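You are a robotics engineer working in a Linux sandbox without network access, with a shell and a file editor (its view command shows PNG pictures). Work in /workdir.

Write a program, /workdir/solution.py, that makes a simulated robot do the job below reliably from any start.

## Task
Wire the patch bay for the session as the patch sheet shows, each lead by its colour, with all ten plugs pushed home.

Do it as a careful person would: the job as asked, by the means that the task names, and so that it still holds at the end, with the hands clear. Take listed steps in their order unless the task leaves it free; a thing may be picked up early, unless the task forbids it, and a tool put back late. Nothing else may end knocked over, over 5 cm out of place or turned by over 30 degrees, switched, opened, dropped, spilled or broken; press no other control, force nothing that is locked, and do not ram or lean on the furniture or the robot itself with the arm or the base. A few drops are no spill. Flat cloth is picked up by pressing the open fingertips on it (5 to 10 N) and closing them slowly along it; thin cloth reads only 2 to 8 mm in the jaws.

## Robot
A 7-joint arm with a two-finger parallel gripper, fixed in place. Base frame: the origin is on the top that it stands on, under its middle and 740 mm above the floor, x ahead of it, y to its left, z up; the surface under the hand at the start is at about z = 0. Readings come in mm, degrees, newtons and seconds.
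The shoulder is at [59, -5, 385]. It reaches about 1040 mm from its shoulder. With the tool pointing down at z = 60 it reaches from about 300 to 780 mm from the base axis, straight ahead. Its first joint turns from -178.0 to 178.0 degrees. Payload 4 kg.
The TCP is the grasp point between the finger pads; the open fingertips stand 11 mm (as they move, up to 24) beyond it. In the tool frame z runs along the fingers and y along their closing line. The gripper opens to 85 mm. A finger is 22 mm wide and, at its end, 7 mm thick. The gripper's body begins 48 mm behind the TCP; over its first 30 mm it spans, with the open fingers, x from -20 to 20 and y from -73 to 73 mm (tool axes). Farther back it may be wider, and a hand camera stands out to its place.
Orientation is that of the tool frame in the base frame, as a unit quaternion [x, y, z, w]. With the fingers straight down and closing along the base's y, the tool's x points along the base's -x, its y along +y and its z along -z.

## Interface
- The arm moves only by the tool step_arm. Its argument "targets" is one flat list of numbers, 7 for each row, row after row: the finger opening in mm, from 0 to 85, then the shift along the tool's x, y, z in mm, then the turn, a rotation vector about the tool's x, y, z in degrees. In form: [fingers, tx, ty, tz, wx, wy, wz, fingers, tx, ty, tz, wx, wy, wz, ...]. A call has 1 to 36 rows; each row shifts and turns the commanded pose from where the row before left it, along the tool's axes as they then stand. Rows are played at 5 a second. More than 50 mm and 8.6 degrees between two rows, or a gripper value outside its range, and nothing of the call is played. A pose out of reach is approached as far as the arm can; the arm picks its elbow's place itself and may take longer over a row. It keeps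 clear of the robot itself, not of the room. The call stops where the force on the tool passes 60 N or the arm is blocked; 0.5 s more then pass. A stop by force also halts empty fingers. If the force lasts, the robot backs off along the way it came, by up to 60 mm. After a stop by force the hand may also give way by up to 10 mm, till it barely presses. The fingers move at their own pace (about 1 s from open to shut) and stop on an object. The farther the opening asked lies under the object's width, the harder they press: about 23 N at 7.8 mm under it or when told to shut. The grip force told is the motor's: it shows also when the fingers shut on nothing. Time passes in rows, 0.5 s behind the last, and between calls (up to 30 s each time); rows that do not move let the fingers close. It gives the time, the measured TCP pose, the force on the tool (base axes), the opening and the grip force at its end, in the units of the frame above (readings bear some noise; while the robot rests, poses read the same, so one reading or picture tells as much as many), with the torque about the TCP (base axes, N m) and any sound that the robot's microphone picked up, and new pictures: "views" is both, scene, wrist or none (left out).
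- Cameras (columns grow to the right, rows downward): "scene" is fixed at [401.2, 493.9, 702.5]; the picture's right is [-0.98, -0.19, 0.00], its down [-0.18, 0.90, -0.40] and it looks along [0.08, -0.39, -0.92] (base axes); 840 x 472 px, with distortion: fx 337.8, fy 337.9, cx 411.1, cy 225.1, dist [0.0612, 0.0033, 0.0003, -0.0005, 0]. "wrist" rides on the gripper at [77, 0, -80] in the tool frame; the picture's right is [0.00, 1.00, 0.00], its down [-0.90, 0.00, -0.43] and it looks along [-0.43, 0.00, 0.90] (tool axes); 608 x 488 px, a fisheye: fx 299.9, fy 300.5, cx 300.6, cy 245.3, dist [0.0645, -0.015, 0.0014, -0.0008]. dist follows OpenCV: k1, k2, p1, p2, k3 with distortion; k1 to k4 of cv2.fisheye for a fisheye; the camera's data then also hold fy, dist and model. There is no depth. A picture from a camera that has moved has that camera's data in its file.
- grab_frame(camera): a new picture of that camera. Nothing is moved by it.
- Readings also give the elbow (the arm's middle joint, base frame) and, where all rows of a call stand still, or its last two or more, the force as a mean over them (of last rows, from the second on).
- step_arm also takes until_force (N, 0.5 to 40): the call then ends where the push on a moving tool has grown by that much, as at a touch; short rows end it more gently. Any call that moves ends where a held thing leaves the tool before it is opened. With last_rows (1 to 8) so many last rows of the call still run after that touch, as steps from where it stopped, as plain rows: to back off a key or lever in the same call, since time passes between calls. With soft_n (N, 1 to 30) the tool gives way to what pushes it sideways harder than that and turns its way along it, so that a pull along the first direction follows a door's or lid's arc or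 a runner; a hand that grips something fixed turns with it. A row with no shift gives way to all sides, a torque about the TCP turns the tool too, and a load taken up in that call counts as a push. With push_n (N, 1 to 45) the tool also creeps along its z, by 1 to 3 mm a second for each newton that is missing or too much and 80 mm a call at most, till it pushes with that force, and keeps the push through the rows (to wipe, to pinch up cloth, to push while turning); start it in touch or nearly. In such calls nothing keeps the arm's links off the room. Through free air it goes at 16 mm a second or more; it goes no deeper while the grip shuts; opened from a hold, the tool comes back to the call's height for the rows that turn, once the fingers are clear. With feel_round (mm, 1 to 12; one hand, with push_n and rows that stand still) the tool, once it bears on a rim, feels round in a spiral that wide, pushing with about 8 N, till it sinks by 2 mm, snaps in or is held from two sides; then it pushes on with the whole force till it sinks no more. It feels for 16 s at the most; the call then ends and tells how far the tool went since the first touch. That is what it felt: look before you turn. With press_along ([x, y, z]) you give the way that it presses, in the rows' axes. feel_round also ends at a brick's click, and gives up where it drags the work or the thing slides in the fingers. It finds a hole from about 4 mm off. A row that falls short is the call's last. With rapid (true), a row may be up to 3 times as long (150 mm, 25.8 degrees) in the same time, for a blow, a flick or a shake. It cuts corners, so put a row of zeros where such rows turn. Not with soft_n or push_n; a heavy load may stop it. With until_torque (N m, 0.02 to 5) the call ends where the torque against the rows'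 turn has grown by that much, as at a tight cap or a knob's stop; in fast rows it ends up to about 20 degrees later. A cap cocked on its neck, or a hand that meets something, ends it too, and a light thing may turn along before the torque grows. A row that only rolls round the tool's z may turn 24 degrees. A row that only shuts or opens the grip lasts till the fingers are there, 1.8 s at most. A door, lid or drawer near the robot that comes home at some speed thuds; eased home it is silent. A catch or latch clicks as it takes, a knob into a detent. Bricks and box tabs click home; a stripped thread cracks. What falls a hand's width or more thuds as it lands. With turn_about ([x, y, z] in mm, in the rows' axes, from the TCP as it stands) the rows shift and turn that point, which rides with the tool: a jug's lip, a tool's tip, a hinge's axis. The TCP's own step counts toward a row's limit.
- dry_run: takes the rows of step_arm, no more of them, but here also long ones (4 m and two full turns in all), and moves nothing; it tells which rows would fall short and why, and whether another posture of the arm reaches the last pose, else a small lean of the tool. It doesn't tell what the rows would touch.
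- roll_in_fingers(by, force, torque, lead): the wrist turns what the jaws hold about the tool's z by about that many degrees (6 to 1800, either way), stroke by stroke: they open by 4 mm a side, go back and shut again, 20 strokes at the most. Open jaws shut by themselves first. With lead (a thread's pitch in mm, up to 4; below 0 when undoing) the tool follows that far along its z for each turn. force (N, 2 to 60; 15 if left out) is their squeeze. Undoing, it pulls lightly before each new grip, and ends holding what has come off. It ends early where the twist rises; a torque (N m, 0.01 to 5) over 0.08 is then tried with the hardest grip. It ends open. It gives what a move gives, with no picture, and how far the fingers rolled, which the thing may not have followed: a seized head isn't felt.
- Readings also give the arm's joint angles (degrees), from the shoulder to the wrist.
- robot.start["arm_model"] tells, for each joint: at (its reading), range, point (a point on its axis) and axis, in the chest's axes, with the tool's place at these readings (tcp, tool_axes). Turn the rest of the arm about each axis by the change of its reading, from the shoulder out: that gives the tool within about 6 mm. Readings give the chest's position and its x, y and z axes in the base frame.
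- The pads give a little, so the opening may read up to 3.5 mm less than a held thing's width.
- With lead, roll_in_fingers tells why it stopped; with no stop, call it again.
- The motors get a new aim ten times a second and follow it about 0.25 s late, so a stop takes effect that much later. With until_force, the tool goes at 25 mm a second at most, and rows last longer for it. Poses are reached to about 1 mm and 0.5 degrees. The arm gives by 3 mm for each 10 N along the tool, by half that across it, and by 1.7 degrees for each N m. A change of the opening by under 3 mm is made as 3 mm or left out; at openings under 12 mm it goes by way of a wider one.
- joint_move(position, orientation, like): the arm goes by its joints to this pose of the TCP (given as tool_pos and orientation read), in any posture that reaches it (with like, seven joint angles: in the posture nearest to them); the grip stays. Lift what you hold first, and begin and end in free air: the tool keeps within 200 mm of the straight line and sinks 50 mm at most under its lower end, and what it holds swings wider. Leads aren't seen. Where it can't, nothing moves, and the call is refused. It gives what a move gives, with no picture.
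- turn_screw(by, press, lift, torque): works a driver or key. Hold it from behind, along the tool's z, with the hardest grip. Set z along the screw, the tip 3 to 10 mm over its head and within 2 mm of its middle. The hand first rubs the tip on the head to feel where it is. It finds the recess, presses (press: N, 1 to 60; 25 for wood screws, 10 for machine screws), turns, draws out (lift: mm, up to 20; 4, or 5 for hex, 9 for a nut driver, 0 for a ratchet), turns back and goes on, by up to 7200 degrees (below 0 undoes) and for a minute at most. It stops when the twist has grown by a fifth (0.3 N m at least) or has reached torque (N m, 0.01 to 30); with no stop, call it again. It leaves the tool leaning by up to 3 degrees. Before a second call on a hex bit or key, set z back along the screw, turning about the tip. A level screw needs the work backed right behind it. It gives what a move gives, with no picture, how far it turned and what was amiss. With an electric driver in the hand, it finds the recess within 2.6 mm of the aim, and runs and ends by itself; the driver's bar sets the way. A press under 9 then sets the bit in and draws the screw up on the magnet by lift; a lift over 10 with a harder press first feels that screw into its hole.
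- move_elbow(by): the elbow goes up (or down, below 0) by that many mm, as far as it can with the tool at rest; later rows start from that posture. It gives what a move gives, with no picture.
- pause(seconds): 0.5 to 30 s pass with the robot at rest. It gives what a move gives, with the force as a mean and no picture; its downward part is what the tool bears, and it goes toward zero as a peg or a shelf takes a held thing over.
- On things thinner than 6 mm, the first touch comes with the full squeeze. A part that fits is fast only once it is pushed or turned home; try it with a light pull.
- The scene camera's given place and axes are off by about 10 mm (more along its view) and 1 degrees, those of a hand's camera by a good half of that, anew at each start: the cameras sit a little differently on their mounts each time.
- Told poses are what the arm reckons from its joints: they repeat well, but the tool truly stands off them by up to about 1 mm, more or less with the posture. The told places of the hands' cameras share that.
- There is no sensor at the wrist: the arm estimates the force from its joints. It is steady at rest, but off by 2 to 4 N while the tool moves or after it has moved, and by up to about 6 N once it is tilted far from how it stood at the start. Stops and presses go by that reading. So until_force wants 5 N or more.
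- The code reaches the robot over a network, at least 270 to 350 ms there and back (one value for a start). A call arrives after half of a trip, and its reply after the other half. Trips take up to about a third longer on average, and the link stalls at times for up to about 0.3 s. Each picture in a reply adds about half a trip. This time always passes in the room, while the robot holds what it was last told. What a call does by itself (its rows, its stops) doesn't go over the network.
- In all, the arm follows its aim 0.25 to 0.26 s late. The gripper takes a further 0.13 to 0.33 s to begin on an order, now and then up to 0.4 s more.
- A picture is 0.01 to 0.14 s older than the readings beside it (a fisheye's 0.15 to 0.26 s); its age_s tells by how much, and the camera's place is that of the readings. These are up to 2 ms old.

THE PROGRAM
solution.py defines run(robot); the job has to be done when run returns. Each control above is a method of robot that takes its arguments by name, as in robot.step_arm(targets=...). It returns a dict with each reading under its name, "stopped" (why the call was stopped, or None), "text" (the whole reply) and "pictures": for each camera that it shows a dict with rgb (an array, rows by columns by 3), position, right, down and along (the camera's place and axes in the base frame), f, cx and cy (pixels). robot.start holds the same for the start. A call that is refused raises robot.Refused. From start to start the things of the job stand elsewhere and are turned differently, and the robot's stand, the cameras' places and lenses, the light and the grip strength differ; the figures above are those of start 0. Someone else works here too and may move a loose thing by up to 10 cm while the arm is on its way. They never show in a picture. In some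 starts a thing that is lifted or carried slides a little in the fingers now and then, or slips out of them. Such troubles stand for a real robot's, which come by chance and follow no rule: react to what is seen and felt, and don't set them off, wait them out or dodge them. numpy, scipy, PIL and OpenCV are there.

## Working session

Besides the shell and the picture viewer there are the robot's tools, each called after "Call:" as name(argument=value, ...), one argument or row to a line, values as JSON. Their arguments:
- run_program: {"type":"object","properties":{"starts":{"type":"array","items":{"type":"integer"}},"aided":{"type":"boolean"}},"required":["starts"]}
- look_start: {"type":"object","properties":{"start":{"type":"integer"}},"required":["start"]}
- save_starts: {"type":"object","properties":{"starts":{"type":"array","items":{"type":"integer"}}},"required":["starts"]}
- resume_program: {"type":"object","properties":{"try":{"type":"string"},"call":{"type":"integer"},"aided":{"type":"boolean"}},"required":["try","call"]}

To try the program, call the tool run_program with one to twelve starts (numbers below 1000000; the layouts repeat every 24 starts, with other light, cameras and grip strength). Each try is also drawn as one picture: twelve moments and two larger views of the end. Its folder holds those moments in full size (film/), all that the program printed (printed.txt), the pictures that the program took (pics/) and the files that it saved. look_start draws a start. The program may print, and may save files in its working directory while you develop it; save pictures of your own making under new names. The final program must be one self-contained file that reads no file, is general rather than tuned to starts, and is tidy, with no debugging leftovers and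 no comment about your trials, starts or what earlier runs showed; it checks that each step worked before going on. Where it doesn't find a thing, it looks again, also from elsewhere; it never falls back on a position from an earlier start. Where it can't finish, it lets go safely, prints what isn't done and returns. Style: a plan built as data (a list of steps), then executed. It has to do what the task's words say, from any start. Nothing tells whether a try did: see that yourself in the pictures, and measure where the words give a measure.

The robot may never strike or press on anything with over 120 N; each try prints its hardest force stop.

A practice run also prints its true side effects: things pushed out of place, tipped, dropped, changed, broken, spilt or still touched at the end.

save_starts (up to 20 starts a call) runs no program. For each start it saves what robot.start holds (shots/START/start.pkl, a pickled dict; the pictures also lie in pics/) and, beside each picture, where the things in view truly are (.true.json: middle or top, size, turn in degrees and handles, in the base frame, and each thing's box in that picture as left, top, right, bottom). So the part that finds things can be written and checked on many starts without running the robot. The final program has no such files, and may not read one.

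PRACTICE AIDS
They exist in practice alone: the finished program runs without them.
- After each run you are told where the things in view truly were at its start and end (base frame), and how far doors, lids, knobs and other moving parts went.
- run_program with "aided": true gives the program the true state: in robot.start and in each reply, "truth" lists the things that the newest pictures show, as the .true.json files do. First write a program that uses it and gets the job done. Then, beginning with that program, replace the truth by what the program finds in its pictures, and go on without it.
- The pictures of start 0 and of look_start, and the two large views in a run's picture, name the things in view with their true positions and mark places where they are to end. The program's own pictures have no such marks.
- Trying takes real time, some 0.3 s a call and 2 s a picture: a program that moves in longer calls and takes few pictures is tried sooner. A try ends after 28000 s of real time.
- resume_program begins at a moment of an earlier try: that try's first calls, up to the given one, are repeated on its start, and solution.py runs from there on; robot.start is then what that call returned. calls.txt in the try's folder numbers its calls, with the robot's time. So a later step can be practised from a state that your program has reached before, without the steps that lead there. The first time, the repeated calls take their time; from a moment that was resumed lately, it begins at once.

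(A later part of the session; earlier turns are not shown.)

```bash
cd /workdir && ls src && cat src/g_job.py && cat fin.sh mk.sh
```

```text
a_head.py
b_shot.py
c_sheet.py
d_plug.py
e_arm.py
f_grasp.py
g_job.py
h_run.py
x1.py
x2.py
x3.py
x4.py
x_base.py
x_log.py
# ---------------------------------------------------------------- the job

class Job:
    """The steps of the job, and what is known so far."""

    def __init__(self, robot):
        self.arm = Arm(robot)
        self.bay = self.sheet = self.wiring = None
        self.seated = {}        # socket: colour of the plug in it
        self.home = set()       # sockets whose plug went home
        self.lying = {}         # colour: poses of its loose plugs, as seen last
        self.overlaps = set()   # pairs of colours of which the first lies on the second
        self.misses = []        # places where a grasp came to nothing
        self.parked = []        # places where the next plug to go in has been laid down
        self.regripped = set()  # sockets whose plug had to be gripped anew
        self.held = None        # pose of a held plug in the hand
        self.taken_at = None    # pose of the hand where it took that plug

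    # ---- getting about

    def free_sockets(self):
        return [s for s in SOCKETS if s not in self.seated]

    def obstacles(self, but=None):
        boxes = list(ROBOT_BOXES)
        if self.bay is not None:
            boxes += [plug_box(seat(self.bay, s), 1) for s in self.seated if s != but]
            boxes += [bay_box(self.bay)]
            boxes += ([Box(self.bay, (200, -350, 0), (500, 350, 270))] if self.sheet is None
                      else sheet_boxes(self.sheet))
        return boxes

    def loops(self):
        """Boxes before the bay's face in which the leads of seated plugs hang, by colour."""
        ys = {lead: [SOCKETS[s][1] for s, c in self.seated.items() if c == lead]
              for lead in self.seated.values()}
        return {lead: Box(self.bay, (-240, min(y) - 7, -50), (0, max(y) + 7, 100)) for lead, y in ys.items()}

    def bay_view(self, x, y, z, yaw=0, pitch=0):
        return self.bay.then((x, y, z), attitude(yaw, pitch))

    def travel(self, goal, look=True):
        """Take the hand up, across and down to a pose, as low as is clear."""
        arm, boxes = self.arm, self.obstacles()
        goal = leant_into_reach(goal)
        wanted = min(12.0, clearance([arm.aim], boxes) - 1, max(clearance([goal], boxes) - 1, 2))
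        for height in (TRAVEL_HEIGHT, 160, 220, 300, 350):
            stops = [pose.at_height(height) for pose in (arm.aim, goal) if pose.p[2] < height] + [goal]
            if clearance(arm.route(stops, 12.0), boxes) >= wanted:
                return arm.move(arm.route(stops), SHUT if self.held else OPEN, look)
        dbg("no way to", goal.p.round())
        return False

    def rise(self):
        """Draw the hand back along its fingers, out of the leads."""
        arm = self.arm
        up = np.clip(TRAVEL_HEIGHT - arm.aim.p[2], 0, HOVER)
        return arm.move(arm.route([arm.aim.then(t * up * Z) for t in (0.1, 0.25, 1)], 25))

    def feel(self, stops):
        """Go slowly through the stops. False if something holds the hand back twice at one place."""
        arm, held_at = self.arm, None
        for _ in range(6):
            if arm.move(arm.route(stops, 20), guard=TOUCH):
                return True
            if arm.lost:
                arm.move(touching=True)
            if arm.width < 2 or held_at is not None and norm(arm.hand.p - held_at) < 15:
                break
            held_at = arm.hand.p
            detours = [norm(a.p - held_at) + norm(b.p - held_at) - norm(a.p - b.p)
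                       for a, b in zip(stops, stops[1:])]
            passed = [k + 1 for k, detour in enumerate(detours) if detour < 5]
            stops = stops[max(passed, default=0):]
        return False

    def descend(self, hand, opening):
        """Come down to a pose along the fingers, feeling the way: how far short it ends."""
        arm = self.arm
        up = np.clip(hand.into(arm.aim.p)[2], SKIM, HOVER)
        way = [hand.then(z * Z) for z in np.linspace(up, 0, int(up / 5) + 1)]
        arm.move(arm.route(way[:1], 20) + way[1:], opening, guard=TOUCH)
        return hand.into(arm.hand.p)[2]

    def release(self, opening):
        self.arm.move(opening=opening, touching=True)
        self.held = None
        self.rise()

    # ---- the bay and the sheet

    def bay_sightings(self):
        """Rough poses of the bay: as remembered, then as seen from here and from lookouts."""
        arm = self.arm
        if self.bay is not None:
            yield self.bay
        for lookout in [None] + [flat_pose(450, y, yaw, 380) for y in (-250, 200) for yaw in (-60, 30)]:
            if lookout is None or self.travel(lookout):
                guesses = bay_guesses(arm.shot())[:1] + bay_guesses(arm.scene_shot())[:1]
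                dbg("guesses", [round(g[0], 2) for g in guesses])
                yield from (bay for likeness, bay in sorted(guesses, key=lambda g: -g[0]) if likeness > 0.45)

    def find_bay(self):
        """Find the bay roughly, and make sure of it from above."""
        known = self.bay
        for guess in self.bay_sightings():
            self.bay = known or guess
            seen = self.travel(guess.then((20, -20, 320))) and bay_guesses(self.arm.shot())
            dbg("bay", seen and round(seen[0][0], 2))
            if seen and seen[0][0] > 0.55:
                self.bay = seen[0][1]
                return
        self.bay = known
        raise Trouble("the patch bay was not found")

    def calibrate(self):
        """Fit the bay's pose and the camera's mount to the sockets, seen from several sides."""
        arm, free, sightings = self.arm, self.free_sockets(), []
        bay, mount = self.bay, arm.mount
        for view in ((-80, 0, 170, 0, 25), (-100, 70, 130, -50, 15), (-60, -14, 112, 0, 0),
                     (-100, -100, 130, 50, 15), (-120, -30, 150, 0, 30), (-110, 30, 140, -30, 20),
                     (-110, -70, 140, 30, 20), (-70, 40, 120, 0, 10)):
            if not self.travel(bay.then(view[:3], attitude(*view[3:]))):
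                continue
            shot = arm.shot()
            shot.remount(mount)
            rings = find_rings(shot, bay)
            named = near_rings(rings, bay, free, 20) if sightings else name_rings(rings, bay, free)
            if len(named) >= (3 if sightings else 8):
                sightings.append(sighting(shot, named))
                bay, mount, misfit = fit_bay(sightings, bay, mount)
                dbg("cal", len(named), round(misfit, 2), mount.round(1))
                if len(sightings) >= 4 and misfit < 1:
                    self.bay, arm.mount = bay, mount
                    return
        self.find_bay()
        raise Trouble("the bay's sockets were not made out")

    def check_bay(self, shot):
        """Set the bay's pose right by a picture from before it: how far it had gone, or None."""
        bay = bay_by_strip(shot, self.bay)
        if bay is None:
            dbg("no strip", tag="nostrip")
            return None
        rings = near_rings(find_rings(shot, bay), bay, self.free_sockets(), 24)
        if len(rings) > 1:
            bay = bay.then(np.median([bay.into(rings[s]) - SOCKETS[s] for s in rings], 0) * Y)
        dbg("  bay", self.bay.into(bay.p)[:2].round(1), round(wrap(bay.yaw - self.bay.yaw), 1), len(rings), tag="high")
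        gone, self.bay = norm(bay.p - self.bay.p), bay
        return gone

    def find_bay_again(self):
        for _ in range(4):
            gone = self.check_bay(self.arm.shot()) if self.travel(self.bay_view(-85, 0, 170, 0, 10)) else None
            if gone is None:
                self.find_bay()
            elif gone < 5:
                return

    def read_sheet(self):
        for view in ((170, 0, 340, 0, 35), (170, 130, 340, 10, 35), (170, -130, 340, -10, 35),
                     (260, 0, 380, 0, 35), (80, 0, 380, 0, 45)):
            reading = self.travel(self.bay_view(*view)) and read_sheet(self.arm.shot(), self.bay)
            dbg("sheet", bool(reading), tag="sheet")
            if reading:
                self.sheet, self.wiring = reading
                return
        raise Trouble("the patch sheet could not be read")

    # ---- finding a loose plug

    def table_view(self):
        return TableView(self.arm.shot(), self.obstacles())

    def survey(self):
        """Note where the leads lie, on both sides of the bay."""
        for place in ((20, 260, 260), (20, -320, 260), (-70, 300, 240), (100, -300, 280), (-60, 0, 290)):
            if len(self.lying) < len(COLOURS) and self.travel(self.bay_view(*place)):
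                view = self.table_view()
                seen = {colour: view.plugs(colour)[:2] for colour in COLOURS}
                self.overlaps |= view.overlaps(seen)
                self.lying.update({colour: plugs for colour, plugs in seen.items()
                                   if len(plugs) > len(self.lying.get(colour, []))})
                dbg("survey", {c: [where(p) for p in v] for c, v in seen.items() if v}, self.overlaps, tag="survey")

    def sightings_of(self, colour):
        """This colour's loose plugs, with the view of them: as remembered, then from lookouts."""
        known = self.lying.get(colour, [])
        yield known, None
        places = [self.bay.into(plug.p) for plug in known[:1]]
        places += [SOCKETS[s] - 110 * X for s, c in self.seated.items() if c == colour]
        views = [(x + 40, y + aside, 220) for aside in (0, -110, 110) for x, y, _ in places]
        views += [(x, y, 290, yaw) for x, yaw in ((-60, 0), (90, 0), (-130, 50), (-130, -50))
                  for y in (-340, 0, 300)]
        for lookout in views:
            if self.travel(self.bay_view(*lookout)):
                view = self.table_view()
                yield view.plugs(colour), view

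    def choose(self, colour, plugs, view):
        """The best grasp, if there is one, and its plug: rather the inner, lest the lead twist."""
        def penalty(plug, place, landing):
            misses = sum(norm((place - miss)[:2]) < 9 for miss in self.misses)
            covered = view.covered(landing) if view else 0 * landing[..., 0]
            for other in plugs:
                if other is not plug:
                    covered[Box(other, (BOOT_END, -4, -9), (PIN_END, 4, 9)).distance(landing) < 0] = 1
            return 45 * misses + 600 * covered.mean()

        choices = [(best_grasp(plug, view.cable(colour, plug) if view else [], self.obstacles(),
                               functools.partial(penalty, plug)), plug) for plug in plugs[:2]]
        dbg("  choose", [(where(p), m and (round(m.cost), kind(m))) for m, p in choices], tag=view and "look")
        return min(choices, key=lambda choice: (choice[0].cost if choice[0] else 1000)
                   + 1.3 * abs(self.bay.into(choice[1].p)[1]))

    def aim_at_plug(self, colour):
        """Look at a loose plug of this colour from close, and get over it: the grasp and the plug."""
        def vantage():
            if grasp and grasp.spot.width > 2 * CABLE_RADIUS:
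                return grasp.hand.then(HOVER * Z)
            return leant_into_reach(plug.then(-35 * X).at_height(165))

        def is_at(pose):
            return norm(pose.p - self.arm.aim.p) < 25 and norm(turn_of(pose.R.T @ self.arm.aim.R)) < 25

        for plugs, view in self.sightings_of(colour):
            for looks in range(4):
                if not plugs:
                    break
                grasp, plug = self.choose(colour, plugs, view)
                if looks and (is_at(vantage()) or looks > 2 or looks > 1 and not (grasp and grasp.spot.firm)):
                    self.lying[colour] = plugs[:2]
                    if grasp and (is_at(grasp.hand.then(HOVER * Z))
                                  or self.travel(grasp.hand.then(HOVER * Z), look=False)):
                        return grasp, plug
                    break
                if not self.travel(vantage()):
                    break
                expected, view = plugs if view else (), self.table_view()
                plugs = view.plugs(colour, expected)
        raise Trouble(f"no loose {colour} plug was found within reach")

    # ---- picking it up

    def take(self, colour):
        """Get a firm grip on a loose plug; one that lies badly is first brought elsewhere."""
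        for round_ in range(6):
            grasp, plug = self.aim_at_plug(colour)
            short = self.grip(grasp)
            self.lying[colour] = [other for other in self.lying[colour] if other is not plug]
            if grasp.spot.firm and short < 2 + round_ and bite(self.held) > 2.3 - 0.2 * round_:
                self.misses.pop()
                return
            self.set_down(colour)
        raise Trouble(f"no {colour} plug could be gripped firmly")

    def grip(self, grasp):
        """Go down and close the fingers: how far short of the table they had landed."""
        arm, spot = self.arm, grasp.spot
        self.misses.append(spot.pose.p)
        landing = max(grasp.hand, over_table(grasp.hand, grasp.opening, 0), key=lambda hand: hand.p[2])
        short = self.descend(landing, grasp.opening)
        if short > 7:
            dbg("  short", kind(grasp), round(short, 1))
            raise Trouble("the fingers landed on something beside the plug")
        if short < 1.5 and norm(landing.p - grasp.hand.p) > 0.4:
            arm.move(opening=max(spot.width + 3, 13), touching=True)
            arm.move([grasp.hand], touching=True)
        arm.grip()
        self.held, self.taken_at = Pose(arm.hand.into(grasp.hand.out(grasp.held.p)), grasp.held.R), arm.hand
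        self.held.p[1] = grasp.held.p[1]
        dbg("  grip", kind(grasp), "short", round(short, 1), "w", arm.width, self.held.p.round(1), arm.force.round(), tag="grip")
        if not -2.5 < arm.width - spot.width < (1.2 if spot.firm else 3):
            self.release(grasp.opening)
            raise Trouble("the fingers did not close on the plug alone")
        return short

    # ---- carrying it, and laying it down

    def carry(self, goal):
        """Lift what is held, and take it round the bay's corner to a pose."""
        arm = self.arm
        start = arm.aim.then(np.clip(TRAVEL_HEIGHT - arm.aim.p[2], 0, HOVER) * Z)
        x, y, z = self.bay.into(start.p)
        stops = [start, start.at_height(max(z, TRAVEL_HEIGHT))]
        if x > -110 and abs(y - self.bay.into(goal.p)[1]) > 30:
            stops.append(Pose(self.bay.out((-130, y, TRAVEL_HEIGHT)), start.R))
        self.tow(stops + [goal])

    def tow(self, stops):
        moved = self.feel(stops)
        if self.arm.width < 2:
            raise Trouble("the plug slipped out of the fingers")
        if not moved:
            raise Snag("the lead is caught")

    def parking(self, colour):
        """Where to lay the held plug down so that it, or its twin, can be gripped well.

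        Gives the pose of that plug, and the hand's.
        """
        now, boxes = self.arm.hand.then(*self.held), self.obstacles()
        tethers = [seat(self.bay, s).p for s, c in self.seated.items() if c == colour]
        twins = [plug for plug in self.lying[colour][:1] if norm(plug.p - now.p) < 70 and not tethers]
        leads = [Box(plug, (-240, -7, -50), (PIN_END, 7, 50)) for c, plugs in self.lying.items()
                 for plug in plugs if c != colour or not (twins or tethers)]
        leads += 2 * [loop for c, loop in self.loops().items() if c != colour]

        def bother(plug):
            points = plug.out(np.outer((-30 if tethers else -80, -30, 0, 40), X))
            low, high = sorted(self.bay.into([now.p, plug.p])[:, 1])
            overhang = -280 - self.bay.into(plug.out(-(100 if tethers else 230) * X))[0]
            swing = abs(wrap(plug.yaw - now.yaw))
            kink = abs(wrap(plug.yaw - bearing(plug.p - now.out(-140 * X))))    # it would spring back
            return (sum(90 * ramp(lead.distance(points).min(), 45, 10) for lead in leads)
                    + sum(70 * (low < SOCKETS[s][1] < high) for s, c in self.seated.items() if c != colour)
                    + sum(200 * ramp((twin.into(points)[:, 1] * np.sign(twin.into(now.p)[1])).min(), 32, 18)
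                          for twin in twins)
                    + sum(max(norm(plug.p - tether) - 190, 0) + 10 * max(kink - 8, 0) for tether in tethers)
                    + 100 * ramp(norm(plug.p - now.p), 30, 10)
                    + sum(150 * ramp(norm(plug.p - place), 50, 15) for place in self.parked if tethers)
                    + 0.5 * max(overhang, 0) + 0.3 * norm(plug.p - now.p) + 0.6 * swing)

        places = [self.bay.then(*flat_pose(x, y, yaw, BARREL_RADIUS))
                  for x in (-50, -70, -95, -120, -150) for y in span(405, 15) for yaw in span(75, 15)]
        least, best = np.inf, None
        for plug in itertools.takewhile(lambda plug: bother(plug) < least, sorted(places, key=bother)):
            hand = leant_into_reach(holding(plug, self.held), 4)
            hand = max(hand.then(Z), over_table(hand, OPEN, 1.0), key=lambda pose: pose.p[2])
            tilt = 60 * abs(hand.then(*self.held).R[2, 0])
            if tilt > 20 or not approachable(hand, boxes, OPEN):
                continue
            along, aside, _ = now.into(plug.p)
            trails = abs(aside) < 25 and abs(wrap(plug.yaw - now.yaw)) < 20
            for laid in [plug] + [twin.then(along * X) for twin in twins if trails]:
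                grasp = firm_grasp(laid, boxes)
                cost = bother(plug) + tilt + 0.15 * grasp.cost ** 2 if grasp else np.inf
                for spring in (-12, 12):
                    if tethers and cost < least and not firm_grasp(laid.then(R=attitude(spring)), boxes):
                        cost += 100
                if cost < least:
                    least, best = cost, (laid, hand)
        if best is None:
            raise Trouble("there is no room to lay the plug down")
        return best

    def low_way(self, hand):
        """Stops that take what is held just over the table to a pose; None if that way is not free."""
        start, end = self.arm.aim.then(SKIM * Z), hand.then(SKIM * Z)
        ahead, boxes = self.bay.R[:, 0], self.obstacles()
        corner = Pose(start.p + ahead * ahead.dot(end.p - start.p), start.R)
        for stops in ([start, end], [start, corner, end]):
            way = self.arm.route(stops, 10)
            points = np.array([pose.out([0 * X, self.held.p, self.held.out(PIN_END * X)]) for pose in way])
            gaps = [box.distance(points).min(1) for box in self.loops().values()]
            to_bay = bay_box(self.bay).distance(points).min(1)
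            if (clearance(way, boxes, 14) > 3 and to_bay.min() > min(5, to_bay[0] - 2)
                    and all(gap.min() > 8 or gap[0] < 25 and start.p[2] < 50 for gap in gaps)):
                return stops
        return None

    def set_down(self, colour):
        plug, hand = self.parking(colour)
        stops = self.low_way(hand)
        dbg("  park", where(plug), where(hand), stops and len(stops))
        if stops:
            self.tow(stops)
        else:
            self.carry(hand.then(HOVER * Z))
        self.descend(hand, SHUT)
        self.release(self.arm.width + 10)
        self.lying[colour] = [plug]
        self.parked.append(plug.p)

    def put_back(self):
        """Take what is held back to where it lay, or else straight down."""
        arm, back = self.arm, self.taken_at.then(Z)
        up = np.clip(arm.aim.p[2] - back.p[2], SKIM, HOVER)
        if norm(back.then(up * Z).p - arm.aim.p) < 60:
            self.feel([back.then(up * Z)])
        else:
            with contextlib.suppress(Trouble):
                self.carry(back.then(HOVER * Z))
        if norm(back.into(arm.aim.p)[:2]) > 15:
            back = leant_into_reach(arm.aim.at_height(15))
        if arm.width > 2:
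            self.descend(back, SHUT)

    def recover(self, colour, trouble):
        """After a mishap: lay down what the hand still holds, get clear, and see where the bay is."""
        arm = self.arm
        if self.held and arm.width > 2 and not (isinstance(trouble, Snag) or colour in self.seated.values()):
            with contextlib.suppress(Trouble):
                self.set_down(colour)
        if self.held:
            if arm.width > 2:
                self.put_back()
            plug = arm.hand.then(*self.held)
            self.lying[colour] = [flat_pose(*plug.p[:2], plug.yaw, BARREL_RADIUS)]
            self.release(arm.width + 13)
        self.rise()
        if colour:
            with contextlib.suppress(Trouble):
                self.find_bay_again()

    # ---- plugging it in

    def check_grip(self, shot, colour, socket):
        """Allow for how the plug has moved in the fingers; it is gripped anew if that is too much."""
        slip = measure_slip(shot, colour, self.held)
        dbg("  slip", slip if slip is None else slip.round(1))
        if slip is None and socket in self.regripped:
            return
        if slip is not None:
            self.held = slipped(self.held, *slip)
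            room = clearance([holding(seat(self.bay, socket), self.held)], [bay_box(self.bay)])
            if abs(slip[0]) < 9 and abs(slip[1]) < 14 and room > -2:
                return
        self.regripped.add(socket)
        raise Trouble("the plug sits badly in the fingers")

    def insert(self, colour, socket):
        arm = self.arm
        for _ in range(3):
            self.carry(self.bay_view(-75, SOCKETS[socket][1], 150))
            gone = self.check_bay(arm.shot())
            if gone is None:
                raise Trouble("the bay is not where it was")
            if gone < 10:
                break
        plugging = Plugging(self, colour, socket, self.held)
        way = [plugging.hand_at(-30).at_height(TRAVEL_HEIGHT), plugging.hand_at(-25)]
        if not arm.move(arm.route(way, 15), look=True) or arm.width < 2:
            raise Trouble("the plug was lost or caught before its socket")
        shot = arm.shot()
        hole = find_hole(shot, self.bay, socket)
        dbg("  hole", hole if hole is None else hole[1:].round(1), "roll", plugging.roll, tag="standoff")
        if hole is not None:
            self.bay = self.bay.then(hole * Y)
        self.check_grip(shot, colour, socket)
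        plugging.enter()
        plugging.push()

    def press_home(self, colour, socket, gap):
        """Grip a plug that stands out of its socket anew, and push it on."""
        arm = self.arm
        plugging = Plugging(self, colour, socket, WELL_HELD)
        hand = holding(seat(self.bay, socket, PIN_LENGTH - gap), WELL_HELD, plugging.roll)
        if not self.travel(hand.then(HOVER * Z), look=False) or self.descend(hand, 21) > 3:
            raise Trouble("the fingers did not get round the plug")
        plugging.rest = arm.force
        arm.grip()
        if abs(arm.width - 2 * BARREL_RADIUS) > 2:
            self.release(21)
            raise Trouble("the fingers did not close on the plug")
        self.held, self.taken_at = WELL_HELD, hand.then(-70 * X).at_height(10)
        plugging.push()

    def inspect(self, colour, socket):
        """How far the plug in a socket stands out from its seat, seen from above."""
        for aside in (0, -35, 35):
            if not self.travel(self.bay_view(-20, SOCKETS[socket][1] + aside, 190)):
                raise Trouble("the hand did not get over the socket")
            shot = self.arm.shot()
            self.bay = bay_by_strip(shot, self.bay) or self.bay
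            gap = TableView(shot, self.obstacles(but=socket)).standing_out(colour, seat(self.bay, socket))
            dbg("  gap", gap, tag="inspect")
            if gap is not None:
                if list(self.seated.values()).count(colour) == 1:
                    loose = TableView(shot, self.obstacles()).plugs(colour)[:1]
                    self.lying[colour] = loose or self.lying.get(colour, [])
                return gap
        del self.seated[socket]
        self.home.discard(socket)
        raise Trouble("the plug is not in its socket")

    def connect(self, colour, socket):
        """See to it that a plug of this colour is home in the socket."""
        dbg("=====", colour, socket)
        if socket not in self.seated:
            self.take(colour)
            self.insert(colour, socket)
            self.parked = []
        for last in (False, False, True):
            gap = self.inspect(colour, socket)
            if gap < 4 and socket in self.home:
                return
            if not last:
                self.press_home(colour, socket, gap)
        raise Trouble("the plug did not go home")

    def withdraw(self):
        if not self.travel(self.bay_view(-20, 0, 250), look=False):
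            raise Trouble("the hand did not get clear")


class Plugging:
    """The way of a held plug into its socket. Depths are those of the plug's tip."""

    def __init__(self, job, colour, socket, held):
        self.job, self.arm, self.colour, self.socket = job, job.arm, colour, socket
        self.roll, _ = roll_for(job.bay, socket, held, job.seated)
        self.offset = np.zeros(3)
        self.rest = job.arm.force

    def hand_at(self, depth, push=0.0, twist=0.0):
        plug = seat(self.job.bay, self.socket, depth)
        return holding(plug.then(self.offset + push * GIVE, turn(push * GIVE_TURN)),
                       self.job.held, self.roll + twist)

    def rocked(self, hand, angles):
        """The hand's pose, turned about the socket's mouth."""
        mouth = self.job.bay.then(SOCKETS[self.socket])
        return mouth.then(R=turn(angles)).then(*hand.seen_from(mouth))

    def tip(self):
        tip = self.arm.hand.out(self.job.held.out(PIN_END * X))
        return self.job.bay.into(tip) - SOCKETS[self.socket]

    def force(self):
        return (self.arm.force - self.rest) @ self.job.bay.R

    def back_out(self, why):
        self.arm.move(self.arm.line(self.hand_at(-30), 6))
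        self.job.seated.pop(self.socket, None)
        raise Trouble(why)

    def enter(self):
        """Set the tip into the hole, trying round about if it meets the rim."""
        arm = self.arm
        self.rest = arm.force
        for side, up in ((0, 0), (0, -2.5), (0, 2.5), (2.5, 0), (-2.5, 0), (0, -5), (0, 5)):
            back = arm.line(self.hand_at(-7), 8)
            self.offset = np.array([0, side, up], float)
            ahead = [self.hand_at(depth, np.clip(depth / 2, 0, 3)) for depth in range(-6, 11, 2)]
            if not arm.move(back + ahead, touching=True):
                break
            dbg("    enter", self.tip().round(1), self.force().round(1))
            if self.tip()[0] > 5.7:
                self.offset = self.tip() * (0, 1, 1)
                return
        self.back_out("the plug did not find its socket")

    def stroke(self, start, end, rock):
        """Push on from one aimed depth to another, twisting, and rocking by so many degrees."""
        poses = []
        count = 16 if rock else 8 if end - start > 10 else 4
        for k, depth in enumerate(np.linspace(start, end, count + 1)[1:], 1):
            push = np.interp(depth, (10, 18, 30, 44), (3, 6, 11, 16))
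            hand = self.hand_at(depth, push, TWIST * np.sin(k * np.pi / 2))
            poses.append(self.rocked(hand, rock * np.sin(k * np.pi / 4) * (Y if k <= 8 else Z / 2)))
        return self.arm.move(poses, touching=True)

    def push(self):
        """Work the plug in till it snaps home or won't go on, and let it go there."""
        arm, job = self.arm, self.job
        arm.sounds, stalls = "", 0
        aimed = depth = self.tip()[0]
        for _ in range(10):
            moved = self.stroke(aimed, depth + PUSH_AHEAD, 2.5 * stalls)
            aimed, gained, depth = depth + PUSH_AHEAD, self.tip()[0] - depth, self.tip()[0]
            force = self.force()
            dbg("    push", self.tip().round(1), force.round(1), stalls, arm.sounds.split())
            stalls += gained < 2
            if not moved or "snap" in arm.sounds or stalls > 2 or depth > PIN_LENGTH + 9:
                break
            self.offset += 0.15 * (force - np.clip(force, -2, 2)) * (0, 1, 1)
        if moved and "snap" in arm.sounds:    # it snaps a little before its seat
            self.stroke(aimed, depth + PUSH_AHEAD, 0)
            depth = self.tip()[0]
            dbg("    push on", self.tip().round(1), self.force().round(1))
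        at_stop = self.socket in job.seated and stalls > 2 and depth > PIN_LENGTH
        if "snap" in arm.sounds or at_stop:
            job.home.add(self.socket)
        elif depth < 20 and arm.width > 2:
            self.back_out("the plug jammed in its socket")
        job.seated[self.socket] = self.colour
        arm.move(arm.line(self.hand_at(depth), 4), touching=True)
        job.release(21)


#!/bin/bash
cd /workdir; cat src/[a-h]_*.py | grep -v '^ *dbg(' | sed -e :a -e '/^\n*$/{$d;N;ba' -e '}' > solution.py; python3 -c "import solution"; grep -c 'dbg\|where(p\|kind(' solution.py; wc -l solution.py
#!/bin/bash
# mk.sh [dev file]: join the parts; a dev file is appended for practice only
cd /workdir; cat src/[a-h]_*.py > lib.py; cat lib.py $@ > solution.py; python3 -c "import solution"
```

```bash
cd /workdir && cat src/h_run.py src/e_arm.py src/x_log.py; cat t25.py
```

```text
# ---------------------------------------------------------------- the plan

Step = namedtuple("Step", "action colour socket", defaults=(None, None))
PREPARATION = [Step("find_bay"), Step("calibrate"), Step("read_sheet"), Step("survey")]


def awkwardness(order, places, overlaps, tightness):
    """How much leads get in each other's way in an order of (colour, first socket, second)."""
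    cost, seated = 0.0, []
    for k, (colour, *sockets) in enumerate(order):
        x, y = places[colour]
        low, high = sorted((y, SOCKETS[sockets[0]][1]))
        cost += 0.003 * (high - low) - 0.0005 * y * (len(order) - k)
        cost += 5 * (sockets[0][0] == "out" and high - low < 140 + x / 5)     # over its own plug
        for later, *_ in order[k + 1:]:
            cost += 6 * ((later, colour) in overlaps)                         # drawn from under it
            cost += 2 * (low < places[later][1] < high)                       # towed across it
        for other in seated:
            apart = abs(SOCKETS[other][1] - SOCKETS[sockets[0]][1])
            if low < SOCKETS[other][1] < high:                                # towed past it
                cost += 0.3 + 3 * (apart > 70) + 1.2 * (other[0] == sockets[0][0] == "in")
            cost += 5 * (x < 0 and abs(SOCKETS[other][1] - y) < 80)           # buried by its lead
        for socket in sockets:
            cost += tightness(socket, frozenset(s for s in seated if s[0] == "out" != socket[0]
                                                and abs(s[1] - socket[1] - 0.5) < 2))
            seated.append(socket)
    return cost


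def wiring_plan(job):
    """Connect lead after lead in the handiest order; then go over all plugs once more."""
    @functools.lru_cache(None)
    def tightness(socket, above):
        roll, gap = roll_for(job.bay, socket, WELL_HELD, above)
        return (roll != 0) + 2 * (gap < 0) + 100 * (gap < -6)

    places = {colour: np.mean([job.bay.into(plug.p)[:2] for plug in job.lying.get(colour) or [job.bay]], 0)
              for colour in COLOURS}
    orders = (order for colours in itertools.permutations(COLOURS) for order in itertools.product(
        *([(c, *pair) for pair in itertools.permutations(job.wiring[c])] for c in colours)))
    order = min(orders, key=lambda order: awkwardness(order, places, job.overlaps, tightness))
    steps = [Step("connect", colour, socket) for colour, *sockets in order for socket in sockets]
    return steps + sorted(steps, key=lambda step: step.socket) + [Step("withdraw")]


def execute(job, plan, tries=4):
    """Do each step, and again where it fails. Gives the steps that stay undone, with the reason."""
    undone = {}
    for step in plan:
        for _ in range(tries):
            try:
                getattr(job, step.action)(*filter(None, step[1:]))
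                undone.pop(step, None)
                break
            except (Trouble, job.arm.robot.Refused) as trouble:
                dbg("TROUBLE", trouble)
                undone[step] = trouble
                job.recover(step.colour, trouble)
        if step in undone and step in PREPARATION:
            break
    return undone


def run(robot):
    job = Job(robot)
    undone = execute(job, PREPARATION) or execute(job, wiring_plan(job))
    for step, trouble in undone.items():
        print("Not done:", *filter(None, step), "-", trouble)
    print(f"{len(job.home)} of {2 * len(COLOURS)} plugs are home.")
# ---------------------------------------------------------------- the arm

def wrist_of(hand):
    """From the shoulder to the wrist."""
    return hand.p + HAND_LENGTH * hand.R[:, 2] - SHOULDER


def in_reach(hand, spare=0.0):
    """Whether the arm, with its elbow up, can take the hand there."""
    wrist = wrist_of(hand)
    far = norm(wrist)
    if not WRIST_REACH[0] + spare <= far <= WRIST_REACH[1] - spare:
        return False
    along = (UPPER_ARM ** 2 + far ** 2 - FOREARM ** 2) / (2 * far)
    across = unit(Z - wrist * wrist[2] / far ** 2)
    elbow = along * unit(wrist) + np.sqrt(UPPER_ARM ** 2 - along ** 2) * across
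    return unit(elbow - wrist) @ hand.R[:, 2] > np.cos(np.radians(110))


def leant_into_reach(hand, spare=0.0):
    """The pose itself, or with the hand leant as little as brings it into reach."""
    wrist = wrist_of(hand)
    axis = unit(np.cross(Z, wrist)) * (1 if norm(wrist) < np.mean(WRIST_REACH) else -1)
    for angle in np.arange(0, 60, 0.5):
        leant = Pose(hand.p, turn(axis * angle) @ hand.R)
        if in_reach(leant, spare):
            return leant
    return hand


def winding(hand):
    """About where the last joint stands for this pose; it can't pass 180 degrees."""
    yaw = bearing(lean(hand.R[:, 2]).T @ hand.R[:, 0])
    return wrap(yaw - bearing(wrist_of(hand)) + 180)


def sweep(start, end, step, wound=None):
    """Poses along a straight line, turning the way that the last joint allows."""
    first, last = winding(start), winding(end)
    if wound is not None and abs(first) > 130:    # so near its stop, only the joints tell on which side
        first = wound + wrap(first - wound)
    spin = last - first + wrap(bearing(wrist_of(end)) - bearing(wrist_of(start)))
    yaw = bearing(lean(start.R[:, 2]).T @ start.R[:, 0])
    tilt = np.degrees(norm(end.R[:, 2] - start.R[:, 2]))
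    count = int(max(norm(end.p - start.p) / step, np.hypot(spin, tilt) / 7.5)) + 1
    between = [Pose(start.p + t * (end.p - start.p),
                    lean(unit(start.R[:, 2] + t * (end.R[:, 2] - start.R[:, 2])))
                    @ attitude(yaw + t * spin)) for t in np.arange(1, count) / count]
    return [leant_into_reach(pose) for pose in between] + [end]


def clearance(hands, boxes, opening=OPEN):
    """The least gap between the hand, at any of these poses, and the boxes."""
    centres, radii = hand_balls(opening)
    points = np.array([hand.out(centres) for hand in hands])
    return min(float((box.distance(points) - radii).min()) for box in boxes)


class Arm:
    """Moves the hand through poses, and keeps the newest readings."""

    def __init__(self, robot):
        self.robot = robot
        self.mount = np.zeros(6)
        self.opening = float(np.clip(robot.start["width"], 0, 85))
        self.sounds = ""
        self.read(robot.start)
        self.aim = self.hand

    def read(self, reply):
        tool = Rotation.from_quat(reply["orientation"]).as_matrix()
        self.hand = Pose(reply["tool_pos"] + GRIP_BEYOND_TCP * tool[:, 2], tool @ TOOL_IN_HAND)
        self.force = np.array(reply.get("mean force", reply["wrist_force"]), float)
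        self.width = reply["width"]
        self.joints = reply["joint angles"]
        self.sounds += " " + str(reply.get("heard", ""))
        self.picture = reply["pictures"].get("wrist")
        self.lost = "left the tool" in str(reply.get("stopped"))
        if reply.get("stopped"):
            self.aim = self.hand

    def rows_to(self, poses):
        rows, at = [], self.aim
        for pose in poses:
            shift, spin = pose.p - at.p, turn_of(at.R.T @ pose.R)
            parts = int(max(norm(shift) / 49, norm(spin) / 8.4)) + 1
            for k in range(parts):
                axes = at.R @ turn(spin * k / parts) @ TOOL_IN_HAND
                rows.append([self.opening, *(shift @ axes / parts), *(TOOL_IN_HAND @ spin / parts)])
            at = pose
        return rows

    def move(self, poses=(), opening=None, look=False, touching=False, guard=None):
        """Go through the poses, one to a row, and come to rest. False if it was stopped."""
        if opening is not None:
            self.opening = opening
        rows = self.rows_to(poses) + [[self.opening] + [0] * 6] * 2
        self.aim = poses[-1] if len(poses) else self.aim
        options = {"until_force": guard} if guard else {}
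        for first in range(0, len(rows), 36):
            reply = self.robot.step_arm(
                targets=[float(v) for row in rows[first:first + 36] for v in row],
                views="wrist" if look and first + 36 >= len(rows) else "none", **options)
            self.read(reply)
            if reply["stopped"]:
                return False
        if touching:
            return True
        # In free air the hand rests where the robot aims, which keeps our reckoning true.
        shift, spin = self.hand.p - self.aim.p, turn_of(self.hand.R @ self.aim.R.T)
        trust = 1.0 if norm(shift) > 1.6 or norm(spin) > 0.8 else 0.25
        self.aim = Pose(self.aim.p + trust * shift, turn(trust * spin) @ self.aim.R)
        return norm(shift) < 12 and norm(spin) < 4

    def grip(self):
        self.opening = SHUT
        self.read(self.robot.step_arm(targets=[SHUT, 0, 0, 0, 0, 0, 0] * 2, views="none"))

    def route(self, stops, step=45.0):
        """Poses from the present aim through the stops."""
        stops = [leant_into_reach(stop) for stop in stops]
        forearm, bend, last = self.joints[4:]
        flip = 180 * round(forearm / 180)    # the wrist may be bent either way
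        wound = last + flip + (forearm - flip) * np.cos(np.radians(bend))
        poses = sweep(self.aim, stops[0], step, wound)
        for start, end in zip(stops, stops[1:]):
            poses += sweep(start, end, step)
        return poses

    def line(self, end, step):
        """Poses along a short straight line."""
        count = int(norm(end.p - self.aim.p) / step) + 1
        spin = turn_of(end.R @ self.aim.R.T)
        return [Pose(self.aim.p + t * (end.p - self.aim.p), turn(t * spin) @ self.aim.R)
                for t in np.arange(1, count + 1) / count]

    def shot(self):
        """What the hand's camera sees now."""
        picture = self.picture or self.robot.grab_frame(camera="wrist")["pictures"]["wrist"]
        self.picture = None
        return Shot(picture, self.mount, self.hand, self.width)

    def scene_shot(self):
        return Shot(self.robot.grab_frame(camera="scene")["pictures"]["scene"])




import pickle, time, traceback
TAP=[]
def where(p):
    b=TAP[0].job.bay; return (*[int(round(v)) for v in b.into(p.p)[:2]],round(wrap(p.yaw-b.yaw)))
def kind(m):
    t=turn_of(attitude(m.hand.yaw).T@m.hand.R)[:2].round().astype(int).tolist()
    return 's%d/%d%s'%(m.spot.cost,m.opening,t)
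def dbg(*a,tag=None):
    if not TAP: return
    t=TAP[0]
    print('#%d %.0fs'%(t.n,t.log[-1].get('clock',0) or 0),*[str(x).replace('array','').replace('np.float64','') for x in a],file=t.f,flush=True)
    if tag: t.log[-1]['tag']=tag; t.log[-1]['held']=None if t.job.held is None else tuple(t.job.held)
    if a[0]=='=====': t.step=a[1:]
class Tap:
    def __init__(s, robot):
        s.r=robot; s.start=robot.start; s.Refused=robot.Refused; s.log=[dict(robot.start)]; s.n=0; s.step=None; TAP[:]=[s]; s.f=open('dbg.txt','w')
        np.set_printoptions(suppress=True,linewidth=200)
    def __getattr__(s, name):
        def f(**k):
            o=getattr(s.r,name)(**k); s.n+=1; j=s.job
            s.log.append(dict({q:s.log[-1].get(q) for q in ('tool_pos','orientation','width','clock')},**o,call=name,args=k,step=s.step,tag='',aim=tuple(j.arm.aim),mount=j.arm.mount.copy(),bay=None if j.bay is None else tuple(j.bay),sheet=None if j.sheet is None else tuple(j.sheet),seated=dict(j.seated)))
            if o.get('stopped'): dbg('   STOP',o['stopped'][:70],o.get('tool_pos'),o.get('wrist_force'))
            if o.get('heard') not in (None,'snap'): dbg('   HEARD',o['heard'])
            return o
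        return f
_run,_init=run,Job.__init__
def _tapped(s,r): _init(s,r); r.job=s
Job.__init__=_tapped
def run(robot):
    r=Tap(robot); t0=time.process_time()
    try:
        _run(r); r.job.arm.shot(); dbg('end',round(time.process_time()-t0),tag='end')
    except Exception:
        dbg('CRASH',traceback.format_exc()); print('CRASH')
    finally:
        pickle.dump(r.log,open('log.pkl','wb'))
from lay import *
import glob
from multiprocessing import Pool
B={s:b for s,b,_,_ in layouts()}
def f(s):
    e=st(s); b=B[s%24]; o=[]
    for sh in (Shot(e['pictures']['wrist'],np.zeros(6),lg.handof(e),e['width']),Shot(e['pictures']['scene'])):
        G=bay_guesses(sh); ok=lambda g:norm(g.p-b.p)<70 and abs(wrap(g.yaw-b.yaw))<20
        o+=[max([l for l,g in G if ok(g)],default=0),max([l for l,g in G if norm(g.p-b.p)>150],default=0)]
    return [s,*o,*lg.handof(e).p,*b.p[:2]]
S=sorted(int(d.split('/')[-1]) for d in glob.glob('shots/*'))
with Pool(2) as p: A=np.array(p.map(f,S))
np.set_printoptions(suppress=True,linewidth=200)
print(len(A),'false top',np.sort(A[:,[2,4]].ravel())[-8:].round(2))
best=A[:,[1,3]].max(1); print(A[np.argsort(best)[:8]].round(2))
for fam in (A[:,9]>0,A[:,9]<0): print(A[fam][:,5:8].min(0).round(),A[fam][:,5:8].max(0).round())
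```

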